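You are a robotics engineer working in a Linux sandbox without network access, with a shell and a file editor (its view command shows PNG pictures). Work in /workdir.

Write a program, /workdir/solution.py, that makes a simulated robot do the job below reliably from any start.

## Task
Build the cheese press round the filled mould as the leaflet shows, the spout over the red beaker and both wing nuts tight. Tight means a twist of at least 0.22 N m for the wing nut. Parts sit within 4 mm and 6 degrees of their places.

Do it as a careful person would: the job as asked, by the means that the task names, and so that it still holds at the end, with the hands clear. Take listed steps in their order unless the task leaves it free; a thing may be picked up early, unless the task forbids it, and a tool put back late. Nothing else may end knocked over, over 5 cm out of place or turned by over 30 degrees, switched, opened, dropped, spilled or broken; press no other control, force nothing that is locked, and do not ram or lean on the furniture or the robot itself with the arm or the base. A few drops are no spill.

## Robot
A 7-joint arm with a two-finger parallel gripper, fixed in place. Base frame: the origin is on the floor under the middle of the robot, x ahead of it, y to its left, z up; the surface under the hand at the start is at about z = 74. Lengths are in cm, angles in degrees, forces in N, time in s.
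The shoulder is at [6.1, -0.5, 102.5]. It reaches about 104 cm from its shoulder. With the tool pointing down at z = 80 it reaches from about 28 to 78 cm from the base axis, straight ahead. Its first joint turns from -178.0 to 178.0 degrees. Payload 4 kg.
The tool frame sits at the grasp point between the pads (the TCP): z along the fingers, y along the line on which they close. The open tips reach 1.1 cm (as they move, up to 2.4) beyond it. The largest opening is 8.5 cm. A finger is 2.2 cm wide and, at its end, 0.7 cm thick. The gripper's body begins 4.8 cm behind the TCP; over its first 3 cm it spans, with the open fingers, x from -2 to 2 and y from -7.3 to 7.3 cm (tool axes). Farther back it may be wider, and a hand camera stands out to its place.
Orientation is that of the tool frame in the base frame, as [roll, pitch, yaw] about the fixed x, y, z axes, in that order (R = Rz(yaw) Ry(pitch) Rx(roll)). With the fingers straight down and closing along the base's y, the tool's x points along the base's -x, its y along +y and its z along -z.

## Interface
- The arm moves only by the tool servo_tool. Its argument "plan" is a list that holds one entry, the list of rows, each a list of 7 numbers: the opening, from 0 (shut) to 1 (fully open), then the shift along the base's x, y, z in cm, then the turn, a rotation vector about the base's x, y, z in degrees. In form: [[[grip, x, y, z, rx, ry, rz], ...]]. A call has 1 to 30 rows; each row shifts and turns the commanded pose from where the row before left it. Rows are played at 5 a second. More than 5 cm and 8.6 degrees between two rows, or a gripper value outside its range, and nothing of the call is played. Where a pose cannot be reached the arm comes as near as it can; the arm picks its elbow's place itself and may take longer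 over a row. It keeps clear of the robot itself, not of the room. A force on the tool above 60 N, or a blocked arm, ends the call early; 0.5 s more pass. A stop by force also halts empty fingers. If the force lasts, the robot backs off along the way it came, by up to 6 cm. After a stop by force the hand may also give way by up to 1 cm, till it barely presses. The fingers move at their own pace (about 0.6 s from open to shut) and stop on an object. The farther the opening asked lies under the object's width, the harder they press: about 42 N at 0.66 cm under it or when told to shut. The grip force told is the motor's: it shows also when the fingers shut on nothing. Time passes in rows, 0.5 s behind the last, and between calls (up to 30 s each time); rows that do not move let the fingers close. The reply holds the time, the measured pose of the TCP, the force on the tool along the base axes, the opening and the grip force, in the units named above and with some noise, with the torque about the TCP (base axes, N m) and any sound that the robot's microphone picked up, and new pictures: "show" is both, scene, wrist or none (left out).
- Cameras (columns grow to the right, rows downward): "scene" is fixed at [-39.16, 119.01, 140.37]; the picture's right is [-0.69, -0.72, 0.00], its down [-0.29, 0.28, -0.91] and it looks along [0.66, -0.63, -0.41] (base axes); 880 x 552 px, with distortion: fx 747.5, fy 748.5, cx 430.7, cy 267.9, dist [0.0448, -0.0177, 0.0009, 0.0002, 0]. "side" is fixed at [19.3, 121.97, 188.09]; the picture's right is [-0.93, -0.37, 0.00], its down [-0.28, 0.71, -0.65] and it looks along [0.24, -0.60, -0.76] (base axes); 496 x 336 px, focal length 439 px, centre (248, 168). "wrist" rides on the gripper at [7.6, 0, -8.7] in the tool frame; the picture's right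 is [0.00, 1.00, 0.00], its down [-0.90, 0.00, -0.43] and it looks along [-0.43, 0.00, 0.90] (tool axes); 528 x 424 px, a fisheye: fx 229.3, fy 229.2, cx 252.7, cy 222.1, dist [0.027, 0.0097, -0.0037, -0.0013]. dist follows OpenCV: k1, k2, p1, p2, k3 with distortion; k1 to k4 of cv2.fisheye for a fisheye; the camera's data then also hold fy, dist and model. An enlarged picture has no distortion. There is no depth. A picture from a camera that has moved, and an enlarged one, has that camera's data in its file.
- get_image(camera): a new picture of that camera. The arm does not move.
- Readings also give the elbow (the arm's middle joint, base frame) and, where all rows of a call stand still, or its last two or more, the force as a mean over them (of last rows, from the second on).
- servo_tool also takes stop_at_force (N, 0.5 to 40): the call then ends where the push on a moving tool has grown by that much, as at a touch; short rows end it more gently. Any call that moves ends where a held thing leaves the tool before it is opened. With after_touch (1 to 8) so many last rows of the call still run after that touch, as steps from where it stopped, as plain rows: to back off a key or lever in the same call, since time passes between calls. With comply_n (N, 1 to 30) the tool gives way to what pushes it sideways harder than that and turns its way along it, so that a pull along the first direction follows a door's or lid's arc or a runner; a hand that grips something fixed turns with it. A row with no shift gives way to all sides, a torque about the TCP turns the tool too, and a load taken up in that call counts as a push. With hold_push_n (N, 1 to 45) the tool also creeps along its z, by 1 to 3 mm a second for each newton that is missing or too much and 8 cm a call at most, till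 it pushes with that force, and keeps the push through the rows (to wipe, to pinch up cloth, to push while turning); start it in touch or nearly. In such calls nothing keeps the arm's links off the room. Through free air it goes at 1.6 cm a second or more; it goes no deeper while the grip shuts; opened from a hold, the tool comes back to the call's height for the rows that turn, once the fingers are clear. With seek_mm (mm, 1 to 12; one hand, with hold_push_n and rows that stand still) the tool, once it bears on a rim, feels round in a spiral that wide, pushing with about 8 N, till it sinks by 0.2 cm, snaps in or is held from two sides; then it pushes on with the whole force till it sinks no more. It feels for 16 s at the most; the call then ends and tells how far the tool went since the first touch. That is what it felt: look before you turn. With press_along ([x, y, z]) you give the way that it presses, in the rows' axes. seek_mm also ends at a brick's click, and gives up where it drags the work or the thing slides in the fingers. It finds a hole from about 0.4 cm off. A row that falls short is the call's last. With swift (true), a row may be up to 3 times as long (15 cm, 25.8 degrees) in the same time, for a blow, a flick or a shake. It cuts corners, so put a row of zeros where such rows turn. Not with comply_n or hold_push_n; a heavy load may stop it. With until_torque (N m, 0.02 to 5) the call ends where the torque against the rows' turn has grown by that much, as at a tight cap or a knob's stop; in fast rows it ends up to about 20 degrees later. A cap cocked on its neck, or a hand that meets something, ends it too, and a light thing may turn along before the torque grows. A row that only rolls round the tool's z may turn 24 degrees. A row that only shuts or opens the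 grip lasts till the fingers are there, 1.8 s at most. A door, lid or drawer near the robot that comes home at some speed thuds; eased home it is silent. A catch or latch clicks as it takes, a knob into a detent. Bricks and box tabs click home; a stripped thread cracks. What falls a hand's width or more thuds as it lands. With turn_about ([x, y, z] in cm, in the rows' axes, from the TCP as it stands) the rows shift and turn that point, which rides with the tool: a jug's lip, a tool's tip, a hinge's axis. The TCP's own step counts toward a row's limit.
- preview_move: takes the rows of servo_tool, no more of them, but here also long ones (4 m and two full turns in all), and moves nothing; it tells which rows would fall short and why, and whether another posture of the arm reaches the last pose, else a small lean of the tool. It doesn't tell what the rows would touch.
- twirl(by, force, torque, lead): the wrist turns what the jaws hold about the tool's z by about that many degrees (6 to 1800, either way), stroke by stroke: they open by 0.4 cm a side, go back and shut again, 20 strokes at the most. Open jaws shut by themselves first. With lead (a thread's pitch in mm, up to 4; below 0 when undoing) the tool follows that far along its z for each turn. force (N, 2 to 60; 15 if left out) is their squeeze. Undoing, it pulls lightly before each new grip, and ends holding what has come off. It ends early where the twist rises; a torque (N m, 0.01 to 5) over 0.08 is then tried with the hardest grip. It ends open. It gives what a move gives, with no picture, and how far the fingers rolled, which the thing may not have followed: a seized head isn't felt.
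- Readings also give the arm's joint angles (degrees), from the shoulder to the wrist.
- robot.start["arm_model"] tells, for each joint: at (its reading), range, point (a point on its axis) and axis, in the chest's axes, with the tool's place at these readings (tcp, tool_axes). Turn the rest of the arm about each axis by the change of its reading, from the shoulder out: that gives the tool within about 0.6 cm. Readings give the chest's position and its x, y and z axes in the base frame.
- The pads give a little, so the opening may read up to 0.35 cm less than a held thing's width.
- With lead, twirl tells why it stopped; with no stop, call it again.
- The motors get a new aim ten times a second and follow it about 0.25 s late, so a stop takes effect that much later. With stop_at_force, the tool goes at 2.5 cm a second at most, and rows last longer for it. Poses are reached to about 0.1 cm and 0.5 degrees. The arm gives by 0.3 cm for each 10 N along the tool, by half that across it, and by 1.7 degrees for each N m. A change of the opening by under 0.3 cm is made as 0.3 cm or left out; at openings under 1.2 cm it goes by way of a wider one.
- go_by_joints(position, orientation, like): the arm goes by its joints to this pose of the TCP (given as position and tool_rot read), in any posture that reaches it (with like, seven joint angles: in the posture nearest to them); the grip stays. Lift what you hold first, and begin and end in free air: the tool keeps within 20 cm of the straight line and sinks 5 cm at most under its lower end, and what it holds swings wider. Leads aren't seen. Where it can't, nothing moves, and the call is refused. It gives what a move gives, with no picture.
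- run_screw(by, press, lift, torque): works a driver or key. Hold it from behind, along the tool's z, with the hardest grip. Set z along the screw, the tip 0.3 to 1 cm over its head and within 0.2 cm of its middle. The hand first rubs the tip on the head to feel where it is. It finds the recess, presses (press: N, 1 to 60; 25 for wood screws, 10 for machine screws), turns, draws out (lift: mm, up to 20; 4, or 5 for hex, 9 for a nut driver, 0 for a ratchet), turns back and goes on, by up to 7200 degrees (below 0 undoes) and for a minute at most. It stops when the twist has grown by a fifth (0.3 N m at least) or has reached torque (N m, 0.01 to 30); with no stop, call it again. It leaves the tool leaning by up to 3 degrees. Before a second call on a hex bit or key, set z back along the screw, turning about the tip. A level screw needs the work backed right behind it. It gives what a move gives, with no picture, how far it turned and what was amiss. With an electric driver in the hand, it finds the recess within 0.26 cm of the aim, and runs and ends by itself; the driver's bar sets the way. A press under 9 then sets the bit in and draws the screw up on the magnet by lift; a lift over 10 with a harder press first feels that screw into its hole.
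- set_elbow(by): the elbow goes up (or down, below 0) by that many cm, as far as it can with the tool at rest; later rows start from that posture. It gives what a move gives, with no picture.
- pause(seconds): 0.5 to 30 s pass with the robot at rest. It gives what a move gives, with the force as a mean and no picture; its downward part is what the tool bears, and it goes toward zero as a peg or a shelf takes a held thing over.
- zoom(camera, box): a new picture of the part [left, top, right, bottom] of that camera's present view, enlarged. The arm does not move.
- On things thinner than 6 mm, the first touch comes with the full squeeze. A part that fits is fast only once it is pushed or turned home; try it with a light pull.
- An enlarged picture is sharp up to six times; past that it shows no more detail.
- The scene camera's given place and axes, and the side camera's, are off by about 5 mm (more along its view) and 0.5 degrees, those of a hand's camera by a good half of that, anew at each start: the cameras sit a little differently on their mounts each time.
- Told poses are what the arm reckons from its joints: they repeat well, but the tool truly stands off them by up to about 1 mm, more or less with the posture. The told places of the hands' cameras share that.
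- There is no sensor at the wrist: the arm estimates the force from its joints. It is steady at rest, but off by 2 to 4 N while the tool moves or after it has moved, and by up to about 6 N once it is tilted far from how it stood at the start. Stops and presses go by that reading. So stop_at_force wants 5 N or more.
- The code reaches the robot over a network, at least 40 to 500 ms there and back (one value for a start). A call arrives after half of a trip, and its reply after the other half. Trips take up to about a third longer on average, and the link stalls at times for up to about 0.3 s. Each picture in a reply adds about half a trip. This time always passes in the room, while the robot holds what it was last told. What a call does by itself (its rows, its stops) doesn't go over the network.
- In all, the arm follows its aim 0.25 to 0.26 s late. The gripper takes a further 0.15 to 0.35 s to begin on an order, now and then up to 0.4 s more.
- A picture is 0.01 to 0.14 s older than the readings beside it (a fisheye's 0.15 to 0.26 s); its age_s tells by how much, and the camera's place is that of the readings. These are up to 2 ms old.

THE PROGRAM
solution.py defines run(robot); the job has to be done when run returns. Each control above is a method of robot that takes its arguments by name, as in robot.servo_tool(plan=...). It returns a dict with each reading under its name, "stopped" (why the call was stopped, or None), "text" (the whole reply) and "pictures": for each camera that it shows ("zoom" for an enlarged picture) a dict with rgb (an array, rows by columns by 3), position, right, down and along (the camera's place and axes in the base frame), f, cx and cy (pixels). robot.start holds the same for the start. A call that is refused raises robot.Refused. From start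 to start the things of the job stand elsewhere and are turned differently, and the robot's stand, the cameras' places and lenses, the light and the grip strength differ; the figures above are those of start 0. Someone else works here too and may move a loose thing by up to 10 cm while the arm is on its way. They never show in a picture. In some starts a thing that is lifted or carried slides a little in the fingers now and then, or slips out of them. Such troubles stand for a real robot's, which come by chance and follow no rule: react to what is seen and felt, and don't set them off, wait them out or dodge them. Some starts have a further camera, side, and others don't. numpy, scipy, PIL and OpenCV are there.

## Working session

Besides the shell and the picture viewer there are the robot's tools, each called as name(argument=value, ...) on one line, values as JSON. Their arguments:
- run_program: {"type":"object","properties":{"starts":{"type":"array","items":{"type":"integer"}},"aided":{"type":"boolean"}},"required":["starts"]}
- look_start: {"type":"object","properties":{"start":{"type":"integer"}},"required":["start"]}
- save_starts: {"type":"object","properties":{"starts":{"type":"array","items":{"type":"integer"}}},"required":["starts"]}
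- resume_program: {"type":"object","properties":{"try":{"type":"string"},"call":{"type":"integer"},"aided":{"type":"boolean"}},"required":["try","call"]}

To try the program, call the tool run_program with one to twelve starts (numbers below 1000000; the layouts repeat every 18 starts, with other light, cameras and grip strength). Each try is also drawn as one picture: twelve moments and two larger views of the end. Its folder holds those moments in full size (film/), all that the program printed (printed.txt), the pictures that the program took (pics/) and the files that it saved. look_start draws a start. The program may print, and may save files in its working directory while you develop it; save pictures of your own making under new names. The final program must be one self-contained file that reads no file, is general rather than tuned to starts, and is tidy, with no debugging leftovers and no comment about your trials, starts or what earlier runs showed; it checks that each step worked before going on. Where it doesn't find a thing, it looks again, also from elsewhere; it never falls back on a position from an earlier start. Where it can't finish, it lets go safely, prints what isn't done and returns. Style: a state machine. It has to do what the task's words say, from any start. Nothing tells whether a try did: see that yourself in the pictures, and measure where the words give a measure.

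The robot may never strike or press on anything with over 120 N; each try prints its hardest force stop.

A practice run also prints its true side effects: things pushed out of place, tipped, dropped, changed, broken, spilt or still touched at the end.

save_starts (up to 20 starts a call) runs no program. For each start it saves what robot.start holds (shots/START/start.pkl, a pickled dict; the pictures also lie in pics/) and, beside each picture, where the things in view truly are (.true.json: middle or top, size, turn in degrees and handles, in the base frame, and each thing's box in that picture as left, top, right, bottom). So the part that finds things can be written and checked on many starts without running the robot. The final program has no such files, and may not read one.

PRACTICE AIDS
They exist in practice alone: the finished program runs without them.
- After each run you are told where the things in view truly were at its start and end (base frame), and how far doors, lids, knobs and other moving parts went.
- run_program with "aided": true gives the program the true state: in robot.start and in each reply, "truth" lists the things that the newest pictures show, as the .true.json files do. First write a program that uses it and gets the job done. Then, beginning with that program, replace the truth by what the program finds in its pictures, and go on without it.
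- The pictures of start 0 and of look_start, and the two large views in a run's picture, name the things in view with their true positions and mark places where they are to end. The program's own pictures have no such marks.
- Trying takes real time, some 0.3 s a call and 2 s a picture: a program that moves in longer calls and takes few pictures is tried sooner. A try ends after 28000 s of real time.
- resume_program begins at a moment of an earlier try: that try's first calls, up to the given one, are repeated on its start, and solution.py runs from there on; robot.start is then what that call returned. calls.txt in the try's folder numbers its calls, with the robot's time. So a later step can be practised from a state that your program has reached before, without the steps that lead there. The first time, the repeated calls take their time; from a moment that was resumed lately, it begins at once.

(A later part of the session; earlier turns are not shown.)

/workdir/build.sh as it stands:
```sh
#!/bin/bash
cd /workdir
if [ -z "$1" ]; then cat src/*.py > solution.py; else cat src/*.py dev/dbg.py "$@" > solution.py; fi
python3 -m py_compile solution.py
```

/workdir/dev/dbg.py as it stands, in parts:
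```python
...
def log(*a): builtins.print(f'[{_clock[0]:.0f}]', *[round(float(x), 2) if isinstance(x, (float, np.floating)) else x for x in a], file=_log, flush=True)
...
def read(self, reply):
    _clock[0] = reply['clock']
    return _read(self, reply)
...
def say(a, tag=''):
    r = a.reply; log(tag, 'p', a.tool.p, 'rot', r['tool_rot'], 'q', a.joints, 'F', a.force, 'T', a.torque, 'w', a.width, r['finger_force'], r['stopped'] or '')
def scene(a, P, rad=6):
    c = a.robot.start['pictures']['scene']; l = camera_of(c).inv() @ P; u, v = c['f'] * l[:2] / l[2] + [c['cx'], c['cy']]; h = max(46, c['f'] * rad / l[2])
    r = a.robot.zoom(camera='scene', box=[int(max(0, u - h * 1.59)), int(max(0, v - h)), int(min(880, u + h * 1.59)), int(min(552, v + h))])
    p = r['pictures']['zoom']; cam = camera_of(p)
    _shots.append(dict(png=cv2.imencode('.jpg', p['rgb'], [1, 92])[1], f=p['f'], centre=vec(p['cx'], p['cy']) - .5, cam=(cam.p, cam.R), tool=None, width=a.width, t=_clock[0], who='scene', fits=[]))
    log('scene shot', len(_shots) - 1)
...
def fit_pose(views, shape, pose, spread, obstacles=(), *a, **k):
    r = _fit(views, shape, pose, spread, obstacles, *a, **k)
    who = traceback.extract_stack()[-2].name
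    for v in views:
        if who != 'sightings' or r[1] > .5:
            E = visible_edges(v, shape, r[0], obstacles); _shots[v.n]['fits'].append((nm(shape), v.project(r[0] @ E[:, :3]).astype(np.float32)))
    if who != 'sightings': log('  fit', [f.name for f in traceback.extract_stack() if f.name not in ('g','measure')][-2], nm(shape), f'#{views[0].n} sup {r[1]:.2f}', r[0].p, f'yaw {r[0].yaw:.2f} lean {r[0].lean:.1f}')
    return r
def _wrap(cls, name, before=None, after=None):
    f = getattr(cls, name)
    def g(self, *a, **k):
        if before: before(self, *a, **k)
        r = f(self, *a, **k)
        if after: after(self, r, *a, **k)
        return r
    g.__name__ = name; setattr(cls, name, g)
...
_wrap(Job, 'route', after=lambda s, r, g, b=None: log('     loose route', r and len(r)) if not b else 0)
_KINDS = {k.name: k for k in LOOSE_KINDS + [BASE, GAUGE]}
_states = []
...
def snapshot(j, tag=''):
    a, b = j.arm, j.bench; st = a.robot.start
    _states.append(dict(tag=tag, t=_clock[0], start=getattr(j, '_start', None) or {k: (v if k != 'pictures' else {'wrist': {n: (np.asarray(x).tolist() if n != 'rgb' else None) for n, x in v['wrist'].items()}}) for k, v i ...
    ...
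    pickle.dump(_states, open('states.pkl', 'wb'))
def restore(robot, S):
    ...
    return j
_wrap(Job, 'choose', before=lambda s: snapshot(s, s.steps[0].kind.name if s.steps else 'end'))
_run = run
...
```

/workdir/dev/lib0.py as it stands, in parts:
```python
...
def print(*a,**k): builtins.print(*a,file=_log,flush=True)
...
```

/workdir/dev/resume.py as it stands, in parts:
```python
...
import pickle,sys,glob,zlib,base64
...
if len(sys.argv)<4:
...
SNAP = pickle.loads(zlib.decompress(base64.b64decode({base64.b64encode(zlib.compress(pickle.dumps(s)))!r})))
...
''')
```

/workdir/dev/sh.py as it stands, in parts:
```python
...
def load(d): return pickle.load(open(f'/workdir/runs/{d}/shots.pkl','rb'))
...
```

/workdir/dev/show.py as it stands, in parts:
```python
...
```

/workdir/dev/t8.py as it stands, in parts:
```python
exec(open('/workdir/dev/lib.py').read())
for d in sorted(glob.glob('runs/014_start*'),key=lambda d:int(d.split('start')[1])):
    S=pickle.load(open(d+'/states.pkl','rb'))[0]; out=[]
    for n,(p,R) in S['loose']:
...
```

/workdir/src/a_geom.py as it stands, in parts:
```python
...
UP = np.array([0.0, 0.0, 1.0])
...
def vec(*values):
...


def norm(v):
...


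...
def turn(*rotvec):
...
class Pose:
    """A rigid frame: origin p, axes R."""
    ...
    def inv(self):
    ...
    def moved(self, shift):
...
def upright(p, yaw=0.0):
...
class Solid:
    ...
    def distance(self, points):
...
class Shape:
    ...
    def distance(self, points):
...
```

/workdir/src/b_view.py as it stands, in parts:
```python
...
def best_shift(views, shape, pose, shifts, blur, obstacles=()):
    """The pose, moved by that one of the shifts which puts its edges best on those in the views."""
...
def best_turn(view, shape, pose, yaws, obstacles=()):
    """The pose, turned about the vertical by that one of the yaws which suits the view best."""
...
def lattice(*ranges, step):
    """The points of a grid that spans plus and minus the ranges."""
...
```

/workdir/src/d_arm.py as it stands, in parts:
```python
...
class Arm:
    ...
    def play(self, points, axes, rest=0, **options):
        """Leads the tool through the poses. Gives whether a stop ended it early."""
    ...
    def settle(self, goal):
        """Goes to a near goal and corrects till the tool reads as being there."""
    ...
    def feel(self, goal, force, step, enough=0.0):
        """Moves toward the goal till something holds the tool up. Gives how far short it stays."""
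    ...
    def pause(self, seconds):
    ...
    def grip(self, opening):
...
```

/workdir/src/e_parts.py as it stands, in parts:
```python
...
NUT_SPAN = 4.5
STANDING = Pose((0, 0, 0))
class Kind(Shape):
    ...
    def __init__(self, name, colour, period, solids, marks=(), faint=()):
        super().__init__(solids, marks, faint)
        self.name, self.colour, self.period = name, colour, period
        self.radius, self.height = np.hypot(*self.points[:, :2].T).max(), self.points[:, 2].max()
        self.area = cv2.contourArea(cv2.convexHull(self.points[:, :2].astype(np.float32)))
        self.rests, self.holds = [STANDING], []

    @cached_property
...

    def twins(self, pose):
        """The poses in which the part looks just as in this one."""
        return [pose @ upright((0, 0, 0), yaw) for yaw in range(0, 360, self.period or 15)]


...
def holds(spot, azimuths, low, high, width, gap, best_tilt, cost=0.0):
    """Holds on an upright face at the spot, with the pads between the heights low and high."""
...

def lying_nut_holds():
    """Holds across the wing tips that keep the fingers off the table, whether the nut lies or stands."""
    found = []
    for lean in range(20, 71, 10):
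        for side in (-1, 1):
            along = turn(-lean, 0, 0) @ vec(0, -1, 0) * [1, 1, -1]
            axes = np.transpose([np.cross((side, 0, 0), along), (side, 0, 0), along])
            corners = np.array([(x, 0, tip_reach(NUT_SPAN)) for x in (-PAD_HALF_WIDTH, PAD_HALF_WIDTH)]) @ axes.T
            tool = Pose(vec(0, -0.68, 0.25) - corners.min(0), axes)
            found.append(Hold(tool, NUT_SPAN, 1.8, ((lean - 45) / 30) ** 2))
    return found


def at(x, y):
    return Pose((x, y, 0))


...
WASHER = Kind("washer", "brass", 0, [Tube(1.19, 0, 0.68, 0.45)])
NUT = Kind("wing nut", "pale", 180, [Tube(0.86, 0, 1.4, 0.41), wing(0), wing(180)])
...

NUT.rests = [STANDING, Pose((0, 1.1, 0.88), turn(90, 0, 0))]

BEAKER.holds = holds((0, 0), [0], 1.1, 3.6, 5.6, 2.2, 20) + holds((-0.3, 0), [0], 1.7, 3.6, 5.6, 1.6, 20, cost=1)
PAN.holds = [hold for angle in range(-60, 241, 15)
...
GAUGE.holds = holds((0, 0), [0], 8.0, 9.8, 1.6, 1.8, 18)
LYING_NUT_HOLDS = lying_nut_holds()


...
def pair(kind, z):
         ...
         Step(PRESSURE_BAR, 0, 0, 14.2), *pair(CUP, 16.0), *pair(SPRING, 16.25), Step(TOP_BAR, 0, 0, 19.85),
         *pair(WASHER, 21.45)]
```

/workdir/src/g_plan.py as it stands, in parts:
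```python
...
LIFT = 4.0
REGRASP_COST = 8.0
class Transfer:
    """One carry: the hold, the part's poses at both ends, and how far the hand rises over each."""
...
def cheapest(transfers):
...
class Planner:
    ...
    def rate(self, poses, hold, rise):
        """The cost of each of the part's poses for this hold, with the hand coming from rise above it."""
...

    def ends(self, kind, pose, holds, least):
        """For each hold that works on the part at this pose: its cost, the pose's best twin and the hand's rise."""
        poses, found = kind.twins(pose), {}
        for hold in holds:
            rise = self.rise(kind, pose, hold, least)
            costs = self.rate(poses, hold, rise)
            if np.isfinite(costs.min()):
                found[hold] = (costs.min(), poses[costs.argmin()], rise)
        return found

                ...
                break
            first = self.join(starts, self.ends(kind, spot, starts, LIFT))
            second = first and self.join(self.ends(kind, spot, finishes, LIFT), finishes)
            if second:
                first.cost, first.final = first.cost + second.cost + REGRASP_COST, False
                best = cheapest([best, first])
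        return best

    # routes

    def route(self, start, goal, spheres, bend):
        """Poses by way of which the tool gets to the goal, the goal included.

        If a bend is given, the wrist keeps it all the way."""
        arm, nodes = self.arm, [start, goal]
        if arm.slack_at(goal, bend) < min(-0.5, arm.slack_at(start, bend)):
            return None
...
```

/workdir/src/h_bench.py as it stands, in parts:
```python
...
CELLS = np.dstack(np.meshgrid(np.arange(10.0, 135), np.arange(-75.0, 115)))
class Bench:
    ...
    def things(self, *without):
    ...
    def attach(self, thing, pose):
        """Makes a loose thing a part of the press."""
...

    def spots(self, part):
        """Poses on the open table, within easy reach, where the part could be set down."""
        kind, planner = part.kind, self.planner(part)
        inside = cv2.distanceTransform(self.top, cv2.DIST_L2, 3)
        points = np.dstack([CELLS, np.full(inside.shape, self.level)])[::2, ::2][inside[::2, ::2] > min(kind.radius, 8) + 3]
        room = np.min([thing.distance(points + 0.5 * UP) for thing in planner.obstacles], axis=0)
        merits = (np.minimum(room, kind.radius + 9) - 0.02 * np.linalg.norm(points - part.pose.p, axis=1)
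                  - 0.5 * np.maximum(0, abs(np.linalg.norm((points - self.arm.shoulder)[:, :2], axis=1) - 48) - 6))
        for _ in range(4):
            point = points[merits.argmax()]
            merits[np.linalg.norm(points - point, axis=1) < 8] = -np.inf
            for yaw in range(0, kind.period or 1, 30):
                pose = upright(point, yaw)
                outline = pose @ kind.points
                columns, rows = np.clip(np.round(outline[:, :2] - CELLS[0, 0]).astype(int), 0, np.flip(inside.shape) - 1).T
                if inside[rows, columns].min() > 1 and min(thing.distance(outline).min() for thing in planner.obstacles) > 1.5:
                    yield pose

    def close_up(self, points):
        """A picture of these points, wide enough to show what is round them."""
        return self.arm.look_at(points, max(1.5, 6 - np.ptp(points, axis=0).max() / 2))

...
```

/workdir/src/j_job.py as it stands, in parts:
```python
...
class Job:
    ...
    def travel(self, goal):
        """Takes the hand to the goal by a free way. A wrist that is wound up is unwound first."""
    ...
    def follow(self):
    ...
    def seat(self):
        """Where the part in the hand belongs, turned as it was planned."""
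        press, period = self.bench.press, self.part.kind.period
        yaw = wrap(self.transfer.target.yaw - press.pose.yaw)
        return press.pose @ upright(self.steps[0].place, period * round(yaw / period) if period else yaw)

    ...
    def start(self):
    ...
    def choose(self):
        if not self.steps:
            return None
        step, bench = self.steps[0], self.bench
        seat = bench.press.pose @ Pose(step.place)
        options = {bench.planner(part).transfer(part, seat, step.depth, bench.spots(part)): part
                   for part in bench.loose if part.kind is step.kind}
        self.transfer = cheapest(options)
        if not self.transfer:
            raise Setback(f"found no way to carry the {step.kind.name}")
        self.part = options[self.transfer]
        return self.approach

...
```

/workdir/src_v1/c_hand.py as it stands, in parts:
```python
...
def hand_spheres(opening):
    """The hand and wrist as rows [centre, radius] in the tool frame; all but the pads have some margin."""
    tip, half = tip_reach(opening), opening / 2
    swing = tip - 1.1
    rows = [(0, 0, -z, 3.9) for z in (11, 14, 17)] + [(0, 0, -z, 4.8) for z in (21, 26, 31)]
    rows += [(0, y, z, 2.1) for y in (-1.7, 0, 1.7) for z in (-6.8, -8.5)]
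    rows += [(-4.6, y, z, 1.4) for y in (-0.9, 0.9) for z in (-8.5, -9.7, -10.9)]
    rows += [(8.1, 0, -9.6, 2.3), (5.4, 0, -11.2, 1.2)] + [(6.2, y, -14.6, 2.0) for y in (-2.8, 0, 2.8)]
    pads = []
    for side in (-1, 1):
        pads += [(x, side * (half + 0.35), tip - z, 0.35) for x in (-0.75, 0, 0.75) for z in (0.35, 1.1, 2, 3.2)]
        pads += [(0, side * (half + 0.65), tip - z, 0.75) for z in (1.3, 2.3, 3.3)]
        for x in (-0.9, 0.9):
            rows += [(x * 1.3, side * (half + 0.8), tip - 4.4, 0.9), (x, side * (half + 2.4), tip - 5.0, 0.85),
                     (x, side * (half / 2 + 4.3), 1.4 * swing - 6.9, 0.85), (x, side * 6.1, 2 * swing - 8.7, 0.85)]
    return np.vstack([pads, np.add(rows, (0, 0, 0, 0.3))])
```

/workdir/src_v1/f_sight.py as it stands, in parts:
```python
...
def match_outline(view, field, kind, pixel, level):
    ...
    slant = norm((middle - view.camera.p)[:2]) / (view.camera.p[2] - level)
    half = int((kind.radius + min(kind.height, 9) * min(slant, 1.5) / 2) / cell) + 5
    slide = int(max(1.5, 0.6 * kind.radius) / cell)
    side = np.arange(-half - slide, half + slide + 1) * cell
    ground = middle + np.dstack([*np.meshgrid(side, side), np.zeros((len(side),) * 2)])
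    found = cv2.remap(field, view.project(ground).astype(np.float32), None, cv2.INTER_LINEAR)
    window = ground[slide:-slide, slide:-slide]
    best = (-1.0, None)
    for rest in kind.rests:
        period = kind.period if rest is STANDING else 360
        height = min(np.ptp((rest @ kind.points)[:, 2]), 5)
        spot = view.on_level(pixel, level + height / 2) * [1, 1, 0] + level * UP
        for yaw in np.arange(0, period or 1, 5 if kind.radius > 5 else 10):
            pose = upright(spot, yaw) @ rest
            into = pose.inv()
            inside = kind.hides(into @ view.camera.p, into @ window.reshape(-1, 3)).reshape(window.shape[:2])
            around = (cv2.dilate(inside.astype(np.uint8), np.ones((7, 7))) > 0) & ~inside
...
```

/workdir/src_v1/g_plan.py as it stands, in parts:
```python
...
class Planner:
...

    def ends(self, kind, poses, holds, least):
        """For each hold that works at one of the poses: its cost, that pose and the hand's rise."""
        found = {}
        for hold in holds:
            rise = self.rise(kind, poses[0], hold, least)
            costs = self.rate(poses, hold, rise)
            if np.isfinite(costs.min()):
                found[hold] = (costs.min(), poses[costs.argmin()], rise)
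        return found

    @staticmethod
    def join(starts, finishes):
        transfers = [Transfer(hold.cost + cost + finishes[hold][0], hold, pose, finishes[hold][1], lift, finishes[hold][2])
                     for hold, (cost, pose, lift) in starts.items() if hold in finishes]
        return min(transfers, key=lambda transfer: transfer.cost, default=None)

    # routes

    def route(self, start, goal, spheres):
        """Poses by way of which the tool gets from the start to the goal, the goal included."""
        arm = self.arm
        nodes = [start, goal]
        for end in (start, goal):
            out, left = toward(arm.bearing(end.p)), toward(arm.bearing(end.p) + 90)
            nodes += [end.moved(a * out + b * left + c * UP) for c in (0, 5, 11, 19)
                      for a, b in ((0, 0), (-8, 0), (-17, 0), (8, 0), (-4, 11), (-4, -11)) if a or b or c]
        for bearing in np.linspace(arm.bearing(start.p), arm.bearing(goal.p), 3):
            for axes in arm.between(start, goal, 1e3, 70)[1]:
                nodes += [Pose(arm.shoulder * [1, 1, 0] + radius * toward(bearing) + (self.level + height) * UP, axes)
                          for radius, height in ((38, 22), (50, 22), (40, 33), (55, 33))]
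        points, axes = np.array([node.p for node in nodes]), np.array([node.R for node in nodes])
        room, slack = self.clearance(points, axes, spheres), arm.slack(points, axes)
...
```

```bash
cd /workdir; python3 - <<'E'
p='src/e_parts.py'; s=open(p).read()
s=s.replace('''        self.rests, self.holds = [STANDING], []
''','''        self.holds, self.lying, self.lying_holds = [], None, []
''')
s=s.replace('''    def twins(self, pose):''','''    def can_lie(self, radius, contact, width, top):
        """Tells that the part may lie on its side, and is then gripped at this place along its axis."""
        self.lying = Pose((0, self.height / 2, radius), turn(90, 0, 0))
        self.lying_holds = holds((0, self.height / 2 - contact), [-90, 90], max(0.2, radius - 1.2), top, width, 1.8, 15)
        for hold in self.lying_holds:
            hold.tool = self.lying.inv() @ hold.tool

    def twins(self, pose):''')
a=s.index("def lying_nut_holds"); b=s.index("def at(x, y)")
s=s[:a]+s[b:]
s=s.replace('''NUT.rests = [STANDING, Pose((0, 1.1, 0.88), turn(90, 0, 0))]

''','')
s=s.replace("LYING_NUT_HOLDS = lying_nut_holds()\n","NUT.can_lie(0.88, 1.85, NUT_SPAN, 1.4)\n")
s=s.replace('''         *pair(WASHER, 21.45)]''','''         *pair(WASHER, 21.45), *pair(NUT, 22.9)]''')
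open(p,'w').write(s)

p='src/f_sight.py'; s=open(p).read()
s=s.replace("for rest in kind.rests:","for rest in filter(None, (STANDING, kind.lying)):")
s=s.replace("LYING","ON_TABLE")
open(p,'w').write(s)

p='src/g_plan.py'; s=open(p).read()
a=s.index("    def ends("); b=s.index("    # routes")
s=s[:a]+'''    def ends(self, kind, poses, holds, least):
        """For each hold that works on the part at one of the poses: its cost, the best pose and the hand's rise."""
        poses, found = [twin for pose in poses for twin in kind.twins(pose)], {}
        for hold in holds if poses else ():
            highest = max(poses, key=lambda pose: -(pose.R @ hold.tool.R)[2, 2])
            rise = self.rise(kind, highest, hold, least)
            costs = self.rate(poses, hold, rise)
            if np.isfinite(costs.min()):
                found[hold] = (costs.min(), poses[costs.argmin()], rise)
        return found

    @staticmethod
    def join(starts, finishes):
        return cheapest(Transfer(hold, start, finishes[hold]) for hold, start in starts.items() if hold in finishes)

    def transfer(self, part, holds, goals, entry, spots):
        """The best way to take the part toward one of the goals: at once, or to one of the spots for a new hold."""
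        kind = part.kind
        starts, finishes = self.ends(kind, [part.pose], holds, LIFT), self.ends(kind, goals, holds, entry)
        best = self.join(starts, finishes)
        for spot in spots:
            if best and best.cost < min(hold.cost for hold in finishes) + REGRASP_COST + 2:
                break
            first = self.join(starts, self.ends(kind, [spot], starts, LIFT))
            second = first and self.join(self.ends(kind, [spot], finishes, LIFT), finishes)
            if second:
                first.cost, first.final = first.cost + second.cost + REGRASP_COST, False
                best = cheapest([best, first])
        return best

'''+s[b:]
open(p,'w').write(s)

p='src/h_bench.py'; s=open(p).read()
s=s.replace("LYING","ON_TABLE")
a=s.index("    def spots("); b=s.index("    def close_up(")
s=s[:a]+'''    def spots(self, part, rest):
        """Poses on the open table, within easy reach, where the part could be set down on this rest."""
        kind, planner = part.kind, self.planner(part)
        inside = cv2.distanceTransform(self.top, cv2.DIST_L2, 3)
        points = np.dstack([CELLS, np.full(inside.shape, self.level)])[::2, ::2][inside[::2, ::2] > min(kind.radius, 5) + 3]
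        room = np.min([thing.distance(points + 0.5 * UP) for thing in planner.obstacles], axis=0)
        merits = (np.minimum(room, kind.radius + 9) - 0.02 * np.linalg.norm(points - part.pose.p, axis=1)
                  - 0.3 * np.maximum(0, abs(np.linalg.norm((points - self.arm.shoulder)[:, :2], axis=1) - 52) - 8)
                  - 10 * np.maximum(0, min(kind.radius, 7) + 1.5 - room))
        for _ in range(5):
            point = points[merits.argmax()]
            merits[np.linalg.norm(points - point, axis=1) < 10] = -np.inf
            for yaw in range(0, (kind.period or 1) if rest is STANDING else 360, 30):
                pose = upright(point, yaw) @ rest
                outline = pose @ kind.points
                columns, rows = np.clip(np.round(outline[:, :2] - CELLS[0, 0]).astype(int), 0, np.flip(inside.shape) - 1).T
                if inside[rows, columns].min() > 1 and min(thing.distance(outline).min() for thing in planner.obstacles) > 1.0:
                    yield pose

    def transfer(self, part, step):
        """The next carry for the part: toward its seat if it stands, and else toward standing on the table."""
        kind, planner = part.kind, self.planner(part)
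        if part.pose.lean < 45:
            seat = self.press.pose @ Pose(step.place)
            return planner.transfer(part, kind.holds, [seat], step.depth + 1.2, self.spots(part, STANDING))
        transfer = planner.transfer(part, kind.lying_holds, list(self.spots(part, STANDING)), LIFT, self.spots(part, kind.lying))
        if transfer:
            transfer.cost, transfer.final = transfer.cost + 4 * REGRASP_COST, False
        return transfer

'''+s[b:]
open(p,'w').write(s)

p='src/j_job.py'; s=open(p).read()
s=s.replace('''        seat = bench.press.pose @ Pose(step.place)
        options = {bench.planner(part).transfer(part, seat, step.depth, bench.spots(part)): part
                   for part in bench.loose if part.kind is step.kind}
''','''        options = {bench.transfer(part, step): part for part in bench.loose if part.kind is step.kind}
''')
open(p,'w').write(s)
E
cat > dev/off.py <<'E'
exec(open('/workdir/dev/lib.py').read())
import time
_d=open('/workdir/dev/dbg.py').read()
exec(_d[_d.index('_KINDS = '):_d.index("_wrap(Job, 'choose'")])
class R_: pass
def snap(s,i=0,run=None):
    ds=[d for d in sorted(glob.glob(f'/workdir/runs/{run or "*"}_start{s}')) if os.path.exists(d+'/states.pkl')]
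    return pickle.load(open(ds[-1]+'/states.pkl','rb'))[i]
def offline(s,i=0,run=None): return restore(R_(),snap(s,i,run))
def tilt_of(R): return np.degrees(np.arcsin(R[2,0]))
E
cat > dev/t2.py <<'E'
exec(open('/workdir/dev/off.py').read())
only=os.environ.get('ONLY')
for s in map(int,sys.argv[1:]):
    j=offline(s); b,arm=j.bench,j.arm; out=[]; t0=time.time(); n=0
    while j.steps:
        st=j.steps[0]; k=st.kind
        if only and k.name not in only.split(','):
            b.attach([t for t in b.loose if t.kind is k][0],b.press.pose@Pose(st.place)); j.steps.pop(0); continue
        try: j.choose()
        except Setback: out.append(k.name+' XXX'); j.steps.pop(0); continue
        t=j.transfer; tl=t.hold.tool; j.held=tl.inv(); arm.width=t.hold.width
        tag=f'{k.name[:3]}{k.name[-1]} {t.cost%32:.0f}/{tilt_of(t.source.R@tl.R):.0f}'
        if not t.final:
            n+=1; out.append(tag+f'>{tilt_of(t.target.R@tl.R):.0f} VIA'); j.part.pose=t.target
            if n>3: j.steps.pop(0); out.append('LOOP')
            continue
        n=0; out.append(tag); b.attach(j.part,j.seat()); j.steps.pop(0)
    print(s,f'{time.time()-t0:.0f}s',' | '.join(out),flush=True)
E
export OMP_NUM_THREADS=1; (ONLY="wing nut,draining plate" python3 dev/t2.py 0 1 2 3 4 5 > /tmp/a.txt 2>&1 &  ONLY="wing nut,draining plate" python3 dev/t2.py 6 7 8 9 10 11 > /tmp/b.txt 2>&1; wait); cat /tmp/a.txt /tmp/b.txt
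```

```text
0 5s drae 8/50 | wint 4/42>-48 VIA | wint 2/10 | wint 12/2>2 VIA | wint 3/42>-48 VIA | wint 1/2
1 1s drae 5/-22 | wint 4/42>-48 VIA | wint 1/18 | wint 5/-30>60 VIA | wint 1/26
2 3s drae 7/50 | wint 4/42>-48 VIA | wint 5/42>-48 VIA | wing nut XXX | wint 2/10
3 5s drae 9/42 | wint 4/42>-48 VIA | wint 1/26 | wint 12/2>2 VIA | wint 3/42>-48 VIA | wint 2/10
4 10s drae 8/42 | wint 12/2>2 VIA | wint 3/42>-48 VIA | wint 1/10 | wint 12/-6>-6 VIA | wint 3/42>-48 VIA | wint 1/18
5 3s drae 6/50 | wint 2/42>-48 VIA | wint 4/42>-48 VIA | wing nut XXX | wint 1/18
6 1s drae 8/50 | wint 4/42>-48 VIA | wint 1/18 | wint 5/-30>60 VIA | wint 1/18
7 4s drae 12/42 | wint 2/10 | wint 12/-6>-6 VIA | wint 3/42>-48 VIA | wint 1/10
8 4s drae 8/42 | wint 4/42>-48 VIA | wint 1/10 | wint 14/2>2 VIA | wint 3/42>-48 VIA | wint 1/18
9 1s drae 9/50 | wint 4/42>-48 VIA | wint 1/18 | wint 6/-30>60 VIA | wint 1/18
10 1s drae 4/-22 | wint 4/42>-48 VIA | wint 1/10 | wint 6/-30>60 VIA | wint 1/18
11 10s drae 18/34>34 VIA | drae 8/50 | wint 4/42>-48 VIA | wint 1/26 | wint 12/2>2 VIA | wint 3/42>-48 VIA | wint 1/10
```

```bash
cd /workdir; python3 - <<'E'
p='src/c_hand.py'; s=open(p).read()
s=s.replace("rows += [(8.1, 0, -9.6, 2.3),","rows += [(8.1, 0, -9.6, 2.9),")
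open(p,'w').write(s)
p='src/h_bench.py'; s=open(p).read()
s=s.replace('''            seat = self.press.pose @ Pose(step.place)
            return planner.transfer(part, kind.holds, [seat], step''','''            seats = [self.press.pose @ upright(step.place, yaw) for yaw in range(0, 180 if kind is NUT else 1, 15)]
            return planner.transfer(part, kind.holds, seats, step''')
open(p,'w').write(s)
p='src/j_job.py'; s=open(p).read()
s=s.replace("period * round(yaw / period) if period else yaw)","period * round(yaw / period) if period else yaw)")
s=s.replace("press, period = self.bench.press, self.part.kind.period\n","press, period = self.bench.press, self.part.kind is not NUT and self.part.kind.period\n")
open(p,'w').write(s)
E
python3 dev/resume.py 14 2 14
cat > dev/e7.py <<'E'
def swing(arm, centre, degrees, sink=0.0, **o):
    n = int(np.ceil(abs(degrees) / 8.2)); P = []
    for t in np.linspace(0, 1, n + 1):
        R = turn(0, 0, t * degrees); P.append(Pose(centre - R @ centre - t * sink * UP, R) @ arm.aim)
    return arm.play(np.array([p.p for p in P]), np.array([p.R for p in P]), **o)
def nutfit(j, pose, tag=''):
    v = j.bench.close_up(pose @ NUT.points); obs = j.bench.things(j.part)
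    pose = best_shift([v], NUT, pose, lattice(0, 0, 0.8, step=0.05), 0.05, obs)
    pose = best_turn(v, NUT, pose, range(-90, 90, 4), obs)
    pose, sup = fit_pose([v], NUT, pose, vec(.05, .05, .5, 2, 2, 10), obs)
    log('NUT', tag, j.bench.press.pose.inv() @ pose.p, 'yaw', pose.yaw, 'lean', pose.lean, 'sup', sup); return pose
def _run(robot):
    j = restore(robot, SNAP); a, b = j.arm, j.bench
    j.steps = j.steps[::-1]
    log([b.press.pose @ s.place for s in j.steps])
    for n in range(4):
        lying = [t for t in b.loose if t.kind is NUT and t.pose.lean > 45]
        if not lying: break
        j.part = lying[0]; j.transfer = b.transfer(j.part, j.steps[0]); st = j.approach
        while st != j.choose:
            if st == j.set_down: scene(a, a.tool.p, 8)
            st = st()
    snapshot(j, 'stood')
    NUT.holds = holds((0, 0), [90], 0.5, 2.35, NUT_SPAN, 1.8, 2)[4:5]
    st = j.choose
    while st != j.insert: st = st()
    goal = j.seat().moved(j.shift) @ j.held.inv(); c = j.seat().p
    j.travel(goal.moved(1.4 * UP)); a.settle(goal.moved(.5 * UP)); a.pause(.6); say(a, 'above')
    a.feel(goal.moved(-.7 * UP), 5, .06); j.follow(); a.pause(.6); say(a, 'touch'); log('nut z', j.part.pose.p[2] - b.level)
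    scene(a, c, 4); snapshot(j, 'touch')
    for k in range(4):
        swing(a, c, -45, rest=3); j.follow(); say(a, f'turn{k}'); log('nut z', j.part.pose.p[2] - b.level)
    scene(a, c, 4)
    a.grip(6.3); say(a, 'open'); j.held = None; pose = nutfit(j, j.part.pose); scene(a, c, 4)
    swing(a, c, 180, rest=2)
    for k in range(8):
        r = a.read(robot.twirl(by=720, lead=1.25, torque=0.25)); a.aim = a.tool; log(r['text'].replace('\n', ' | ')[:60], '...', {k: v for k, v in r.items() if k not in a.robot.start and k != 'text'}); say(a, 'twirl')
        pose = nutfit(j, pose.moved(-.25 * UP)); 
        if r['stopped']: break
    scene(a, c, 6)
E
./build.sh dev/res.py dev/e7.py
```

```text
/workdir/runs/014_start2 end 577.1 call 372 [['372', '577.1', 's', 'servo_tool'], ['373', '577.3', 's', 'zoom']]
```

resume_program(try="014_start2", call=373)

```text
start 2: the program ran to its end; ended at 595 s after 11 calls; force stops 0; side effects: cp nut0 is still touched; picture: runs/015_start2/film.png
truly, at the start (base frame, cm): cheese press base middle [68.6, 19.6, 85.6], turned -173.0 degrees; whey beaker middle [67.9, 67.8, 75.8], turned 55.0 degrees; whey pan middle [72.5, 50.1, 75.1], turned -64.0 degrees; draining plate middle [48.8, 64.2, 76.1], turned -135.0 degrees; filled cheese mould middle [49.9, 43.3, 77.3], turned -32.0 degrees; cheese follower middle [88.3, -12.4, 75.8], turned 0.0 degrees; pusher block middle [48.1, 6.9, 75.7], turned 90.0 degrees; pressure bar middle [59.8, 0.4, 74.9], turned 0.0 degrees; top bar middle [59.0, -5.5, 74.8], turned -1.0 degrees; gauge rod middle [58.5, -17.8, 79.4], turned -93.0 degrees; spring cup middle [72.8, -29.2, 74.6], turned 165.0 degrees; press spring middle [41.1, -5.0, 75.8], turned -86.0 degrees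; thick washer middle [57.5, -11.6, 74.4], turned -42.0 degrees; spring cup middle [77.2, -12.7, 74.6], turned 158.0 degrees; press spring middle [48.3, -13.3, 75.8], turned -48.0 degrees; thick washer middle [50.2, -21.3, 74.4], turned 138.0 degrees
truly, at the end (base frame, cm): cheese press base middle [68.6, 19.6, 85.6], turned -173.0 degrees; whey beaker middle [67.6, 27.9, 76.7], turned -60.0 degrees; whey pan middle [68.8, 17.6, 79.4], turned -172.0 degrees; draining plate middle [69.0, 15.9, 80.8], turned -173.0 degrees; filled cheese mould middle [68.9, 15.9, 82.7], turned -55.0 degrees; cheese follower middle [69.0, 15.9, 85.4], turned 51.0 degrees; pusher block middle [68.9, 15.9, 86.5], turned 10.0 degrees; pressure bar middle [69.1, 15.9, 89.1], turned 7.0 degrees; top bar middle [69.2, 15.9, 94.7], turned 6.0 degrees; gauge rod middle [58.5, -17.8, 79.4], turned -93.0 degrees; spring cup middle [79.0, 17.0, 90.6], turned 176.0 degrees; press spring middle [59.2, 14.7, 92.1], turned 34.0 degrees; thick washer middle [79.0, 17.0, 95.9], turned 32.0 degrees; spring cup middle [59.2, 14.7, 90.6], turned -163.0 degrees; press spring middle [78.9, 17.1, 92.1], turned 54.0 degrees; thick washer middle [59.2, 14.7, 95.9], turned 116.0 degrees
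```

```bash
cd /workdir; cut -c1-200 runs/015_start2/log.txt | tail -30
```

```text
[577] [array([59.04, 14.61, 96.84]), array([78.9 , 16.94, 96.84])]
[577] == wing nut cost 38.1 tilt 50 az 55->-30 [-0.    1.58  2.68]
[579]      loose route 2
[582]      q [-44  60 -48 139  20 -25  56] [-11  46   0 140  61 -53   7] 2
[585]   fit approach wing nut #0 sup 0.70 [47.27 16.74 74.88] yaw -34.20 lean 90.0
[592]   feel short 0.0 off mm [ 0.14 -0.47 -1.01] F [ 0.8  0.9 -0.3]
[593]   grip 3.5 4.47 30.5
[595]   fit measure_held wing nut #1 sup 0.83 [47.28 16.77 78.67] yaw -34.49 lean 91.0
[595]   fit measure_held wing nut #1 sup 0.83 [47.29 16.77 78.64] yaw -34.51 lean 91.3
[595]     held d [-0.05 -0.01  0.12] [-0.03  1.05  0.06]
[595] Traceback (most recent call last):
  File "solution.py", line 1629, in run
    try: _run(robot)
         ~~~~^^^^^^^
  File "solution.py", line 1656, in _run
    if st == j.set_down: scene(a, a.tool.p, 8)
                         ~~~~~^^^^^^^^^^^^^^^^
  File "solution.py", line 1556, in scene
    c = a.robot.start['pictures']['scene']; l = camera_of(c).inv() @ P; u, v = c['f'] * l[:2] / l[2] + [c['cx'], c['cy']]; h = max(46, c['f'] * rad / l[2])
        ~~~~~~~~~~~~~~~~~~~~~~~~~^^^^^^^^^
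KeyError: 'scene'

[595] cpu 1.05
```

```bash
cd /workdir; python3 - <<'E'
p='dev/dbg.py'; s=open(p).read()
s=s.replace("    c = a.robot.start['pictures']['scene']; l =","    if 'scene' not in a.robot.start['pictures']: a.robot.start['pictures']['scene'] = a.robot.get_image(camera='scene')['pictures']['scene']\n    c = a.robot.start['pictures']['scene']; l =")
open(p,'w').write(s)
E
./build.sh dev/res.py dev/e7.py
```

```text
(no output)
```

resume_program(try="014_start2", call=373)

```text
start 2: the program ran to its end; ended at 962 s after 80 calls; force stops 0; side effects: cp nut0 is still touched; picture: runs/016_start2/film.png
truly, at the start (base frame, cm): cheese press base middle [68.6, 19.6, 85.6], turned -173.0 degrees; whey beaker middle [67.9, 67.8, 75.8], turned 55.0 degrees; whey pan middle [72.5, 50.1, 75.1], turned -64.0 degrees; draining plate middle [48.8, 64.2, 76.1], turned -135.0 degrees; filled cheese mould middle [49.9, 43.3, 77.3], turned -32.0 degrees; cheese follower middle [88.3, -12.4, 75.8], turned 0.0 degrees; pusher block middle [48.1, 6.9, 75.7], turned 90.0 degrees; pressure bar middle [59.8, 0.4, 74.9], turned 0.0 degrees; top bar middle [59.0, -5.5, 74.8], turned -1.0 degrees; gauge rod middle [58.5, -17.8, 79.4], turned -93.0 degrees; spring cup middle [72.8, -29.2, 74.6], turned 165.0 degrees; press spring middle [41.1, -5.0, 75.8], turned -86.0 degrees; thick washer middle [57.5, -11.6, 74.4], turned -42.0 degrees; spring cup middle [77.2, -12.7, 74.6], turned 158.0 degrees; press spring middle [48.3, -13.3, 75.8], turned -48.0 degrees; thick washer middle [50.2, -21.3, 74.4], turned 138.0 degrees
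truly, at the end (base frame, cm): cheese press base middle [68.5, 19.5, 85.6], turned -173.0 degrees; whey beaker middle [67.5, 27.8, 76.7], turned -60.0 degrees; whey pan middle [68.7, 17.5, 79.4], turned -171.0 degrees; draining plate middle [69.0, 15.8, 80.8], turned -173.0 degrees; filled cheese mould middle [68.9, 15.8, 82.7], turned -55.0 degrees; cheese follower middle [69.0, 15.8, 85.4], turned 51.0 degrees; pusher block middle [69.0, 15.9, 86.5], turned 10.0 degrees; pressure bar middle [69.0, 15.8, 89.2], turned 7.0 degrees; top bar middle [68.9, 15.7, 94.8], turned 7.0 degrees; gauge rod middle [58.5, -17.8, 79.4], turned -93.0 degrees; spring cup middle [78.8, 16.9, 91.4], turned 176.0 degrees; press spring middle [59.0, 14.5, 91.6], turned 35.0 degrees; thick washer middle [78.8, 16.9, 96.7], turned 32.0 degrees; spring cup middle [59.1, 14.5, 90.1], turned -162.0 degrees; press spring middle [78.7, 17.0, 92.8], turned 55.0 degrees; thick washer middle [59.0, 14.5, 95.4], turned 115.0 degrees
```

```bash
cd /workdir; grep -av "fit \|  q " runs/016_start2/log.txt | cut -c1-260 | sed 's/ rot \[[^]]*\]//' | tail -62
```

```text
[577] [array([59.04, 14.61, 96.84]), array([78.9 , 16.94, 96.84])]
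[577] == wing nut cost 38.1 tilt 50 az 55->-30 [-0.    1.58  2.68]
[579]      loose route 2
[592]   feel short 0.0 off mm [ 0.23 -0.03  0.19] F [ 0.4  1.  -1.2]
[593]   grip 3.5 4.47 30.2
[595]     held d [-0.12 -0.01  0.15] [ 0.09  0.99 -0.07]
[595] scene shot 2
[595]      loose route 2
[601]     held d [-0.07  0.    0.11] [ 0.02  0.41 -0.01]
[605]   feel short 0.33 off mm [ 1.03 -0.3   3.32] F [-1.3  1.   2.2]
[608] == wing nut cost 37.0 tilt 50 az -8->30 [-0.    1.58  2.68]
[610]      loose route 2
[622]   feel short 0.0 off mm [ 0.4  -0.07 -0.68] F [-0.3  0.5  0.2]
[623]   grip 3.5 4.47 30.6
[625]     held d [-0.07 -0.    0.07] [-0.03  0.91  0.03]
[625] scene shot 6
[625]      loose route 1
[632]     held d [-0.01  0.01  0.03] [-0.03  0.55  0.02]
[636]   feel short 0.31 off mm [ 0.17 -0.37  3.14] F [-1.   1.2  1.7]
[639] == wing nut cost 0.1 tilt 2 az -30->22 [-0.   -0.03  2.74]
[652]   feel short 0.0 off mm [ 0.35 -0.6   0.65] F [-1.6  1.8  1.8]
[654]   grip 3.5 4.44 29.8
[655]     held d [-0.19  0.    0.21] [ 0.03  1.01 -0.05]
[662]     held d [-0.09  0.01  0.07] [ 0.1   1.01 -0.12]
[669] above p [ 59.05  14.71 100.12] q [  6.5  35.8 -17.2  66.1  10.3  78.6  -1.4] F [-0.8 -0.3  0.7] T [ 0.06 -0.26  0.25] w 4.44 29.1 
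[674]   feel short 0.78 off mm [-0.7   0.54  7.72] F [-0.3  0.1  1.1]
[676] touch p [59.04 14.71 99.73] q [  6.4  35.8 -17.2  66.7  10.3  77.9  -1.4] F [-0.4  0.1  0.5] T [ 0.06 -0.17  0.2 ] w 4.44 29.6 
[676] nut z 22.99
[676] scene shot 13
[678] turn0 p [59.05 14.7  99.71] q [ 12.4  35.1  -6.2  66.6   4.3  78.  -42. ] F [-4.   2.6  0.2] T [-0.22 -0.22  0.24] w 4.44 29.8 
[678] nut z 22.98
[681] turn1 p [59.07 14.68 99.7 ] q [ 18.3  35.2   4.7  66.1  -1.8  78.9 -82.7] F [-3.8  2.1  1.3] T [-0.27 -0.19  0.21] w 4.44 29.6 
[681] nut z 22.97
[683] turn2 p [59.05 14.67 99.68] q [  23.5   35.9   15.3   65.7   -8.4   80.1 -123.1] F [-2.2  2.6  2.4] T [ 0.06 -0.2   0.14] w 4.44 30.0 
[683] nut z 22.95
[686] turn3 p [59.04 14.65 99.67] q [  28.4   37.    25.8   65.5  -15.2   81.7 -163.4] F [ 0.3  3.6 -0.2] T [-0.15 -0.06  0.26] w 4.44 29.8 
[686] nut z 22.94
[686] scene shot 14
[687] open p [58.94 14.55 99.71] q [  28.4   36.9   25.8   65.7  -15.1   81.6 -163.3] F [-0.5  1.3  1.4] T [-0.15  0.09  0.19] w 6.32 0.1 
[687] NUT  [ 9.96 -0.05 22.83] yaw 111.71 lean 0.99 sup 0.67
[687] scene shot 16
[746] clock: 746.2 | position: [59.09, 14.65, 99.65] | tool_rot: [ ... {'mean force': [-1.45, 0.16, 0.46], 'fingers rolled': 720.0, 'strokes': 5}
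[746] twirl p [59.06 14.58 99.53] q [  32.4   36.    32.1   69.   -18.6   78.5 -161.2] F [-1.   0.2  0.7] T [ 0.01 -0.08  0.2 ] w 6.64 0.1 
[746] NUT  [ 9.98 -0.05 22.57] yaw 110.98 lean 1.08 sup 0.64
[807] clock: 807.1 | position: [59.03, 14.59, 99.63] | tool_rot: [ ... {'mean force': [-0.73, 0.39, 0.82], 'fingers rolled': 720.0, 'strokes': 5}
[807] twirl p [58.99 14.56 99.52] q [  34.5   36.5   35.    69.2  -19.1   78.6 -160.7] F [-0.7  0.5  0.9] T [-0.06 -0.12  0.16] w 6.64 0.1 
[807] NUT  [ 9.99  0.02 22.29] yaw 111.57 lean 1.99 sup 0.65
[869] clock: 868.6 | position: [59.07, 14.63, 99.55] | tool_rot: [ ... {'mean force': [-1.03, 0.17, -0.17], 'fingers rolled': 720.0, 'strokes': 5}
[869] twirl p [59.03 14.59 99.43] q [  34.9   36.9   36.    68.8  -19.5   79.1 -160.7] F [-0.9  0.1 -0.3] T [-0.1  -0.33  0.15] w 6.64 0.1 
[869] NUT  [10.02  0.05 22.08] yaw 112.37 lean 1.56 sup 0.66
[931] clock: 930.7 | position: [59.05, 14.5, 99.53] | tool_rot: [- ... {'mean force': [-2.96, 0.45, -0.2], 'fingers rolled': 720.0, 'strokes': 5}
[931] twirl p [59.   14.42 99.42] q [  34.6   36.8   36.1   69.2  -20.2   78.9 -160.1] F [-2.9  0.1 -0.2] T [ 0.01 -0.5   0.23] w 6.55 0.0 
[931] NUT  [10.03  0.07 21.81] yaw 112.8 lean 1.18 sup 0.74
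[961] clock: 961.1 | position: [58.99, 14.58, 99.19] | tool_rot: [ ... {'mean force': [0.27, 1.63, 0.71], 'fingers rolled': 125.0, 'strokes': 2}
[961] twirl p [58.92 14.56 99.06] q [ 21.6  34.4  10.7  68.9  -5.2  76.2 -62.2] F [0.3 1.8 0.8] T [-0.06 -0.27  0.22] w 1.68 34.0 the grip shut on nothing
[961] NUT  [10.05  0.08 21.72] yaw 25.05 lean 1.71 sup 0.89
[961] scene shot 22
[961] cpu 6.18
```

```bash
cd /workdir; python3 dev/show.py 16 4 0.75 2:2,13,14,16,15,20,21,22; grep -a "clock:" runs/016_start2/log.txt | head -1 | cut -c1-50; tail -8 runs/016_start2/calls.txt
```

```text
[746] clock: 746.2 | position: [59.09, 14.65, 99.6
446 807.3 s zoom
447 868.6 s twirl
448 868.8 s zoom
449 930.7 s twirl
450 930.8 s zoom
451 961.1 s twirl
452 961.3 s zoom
453 961.8 s zoom
```

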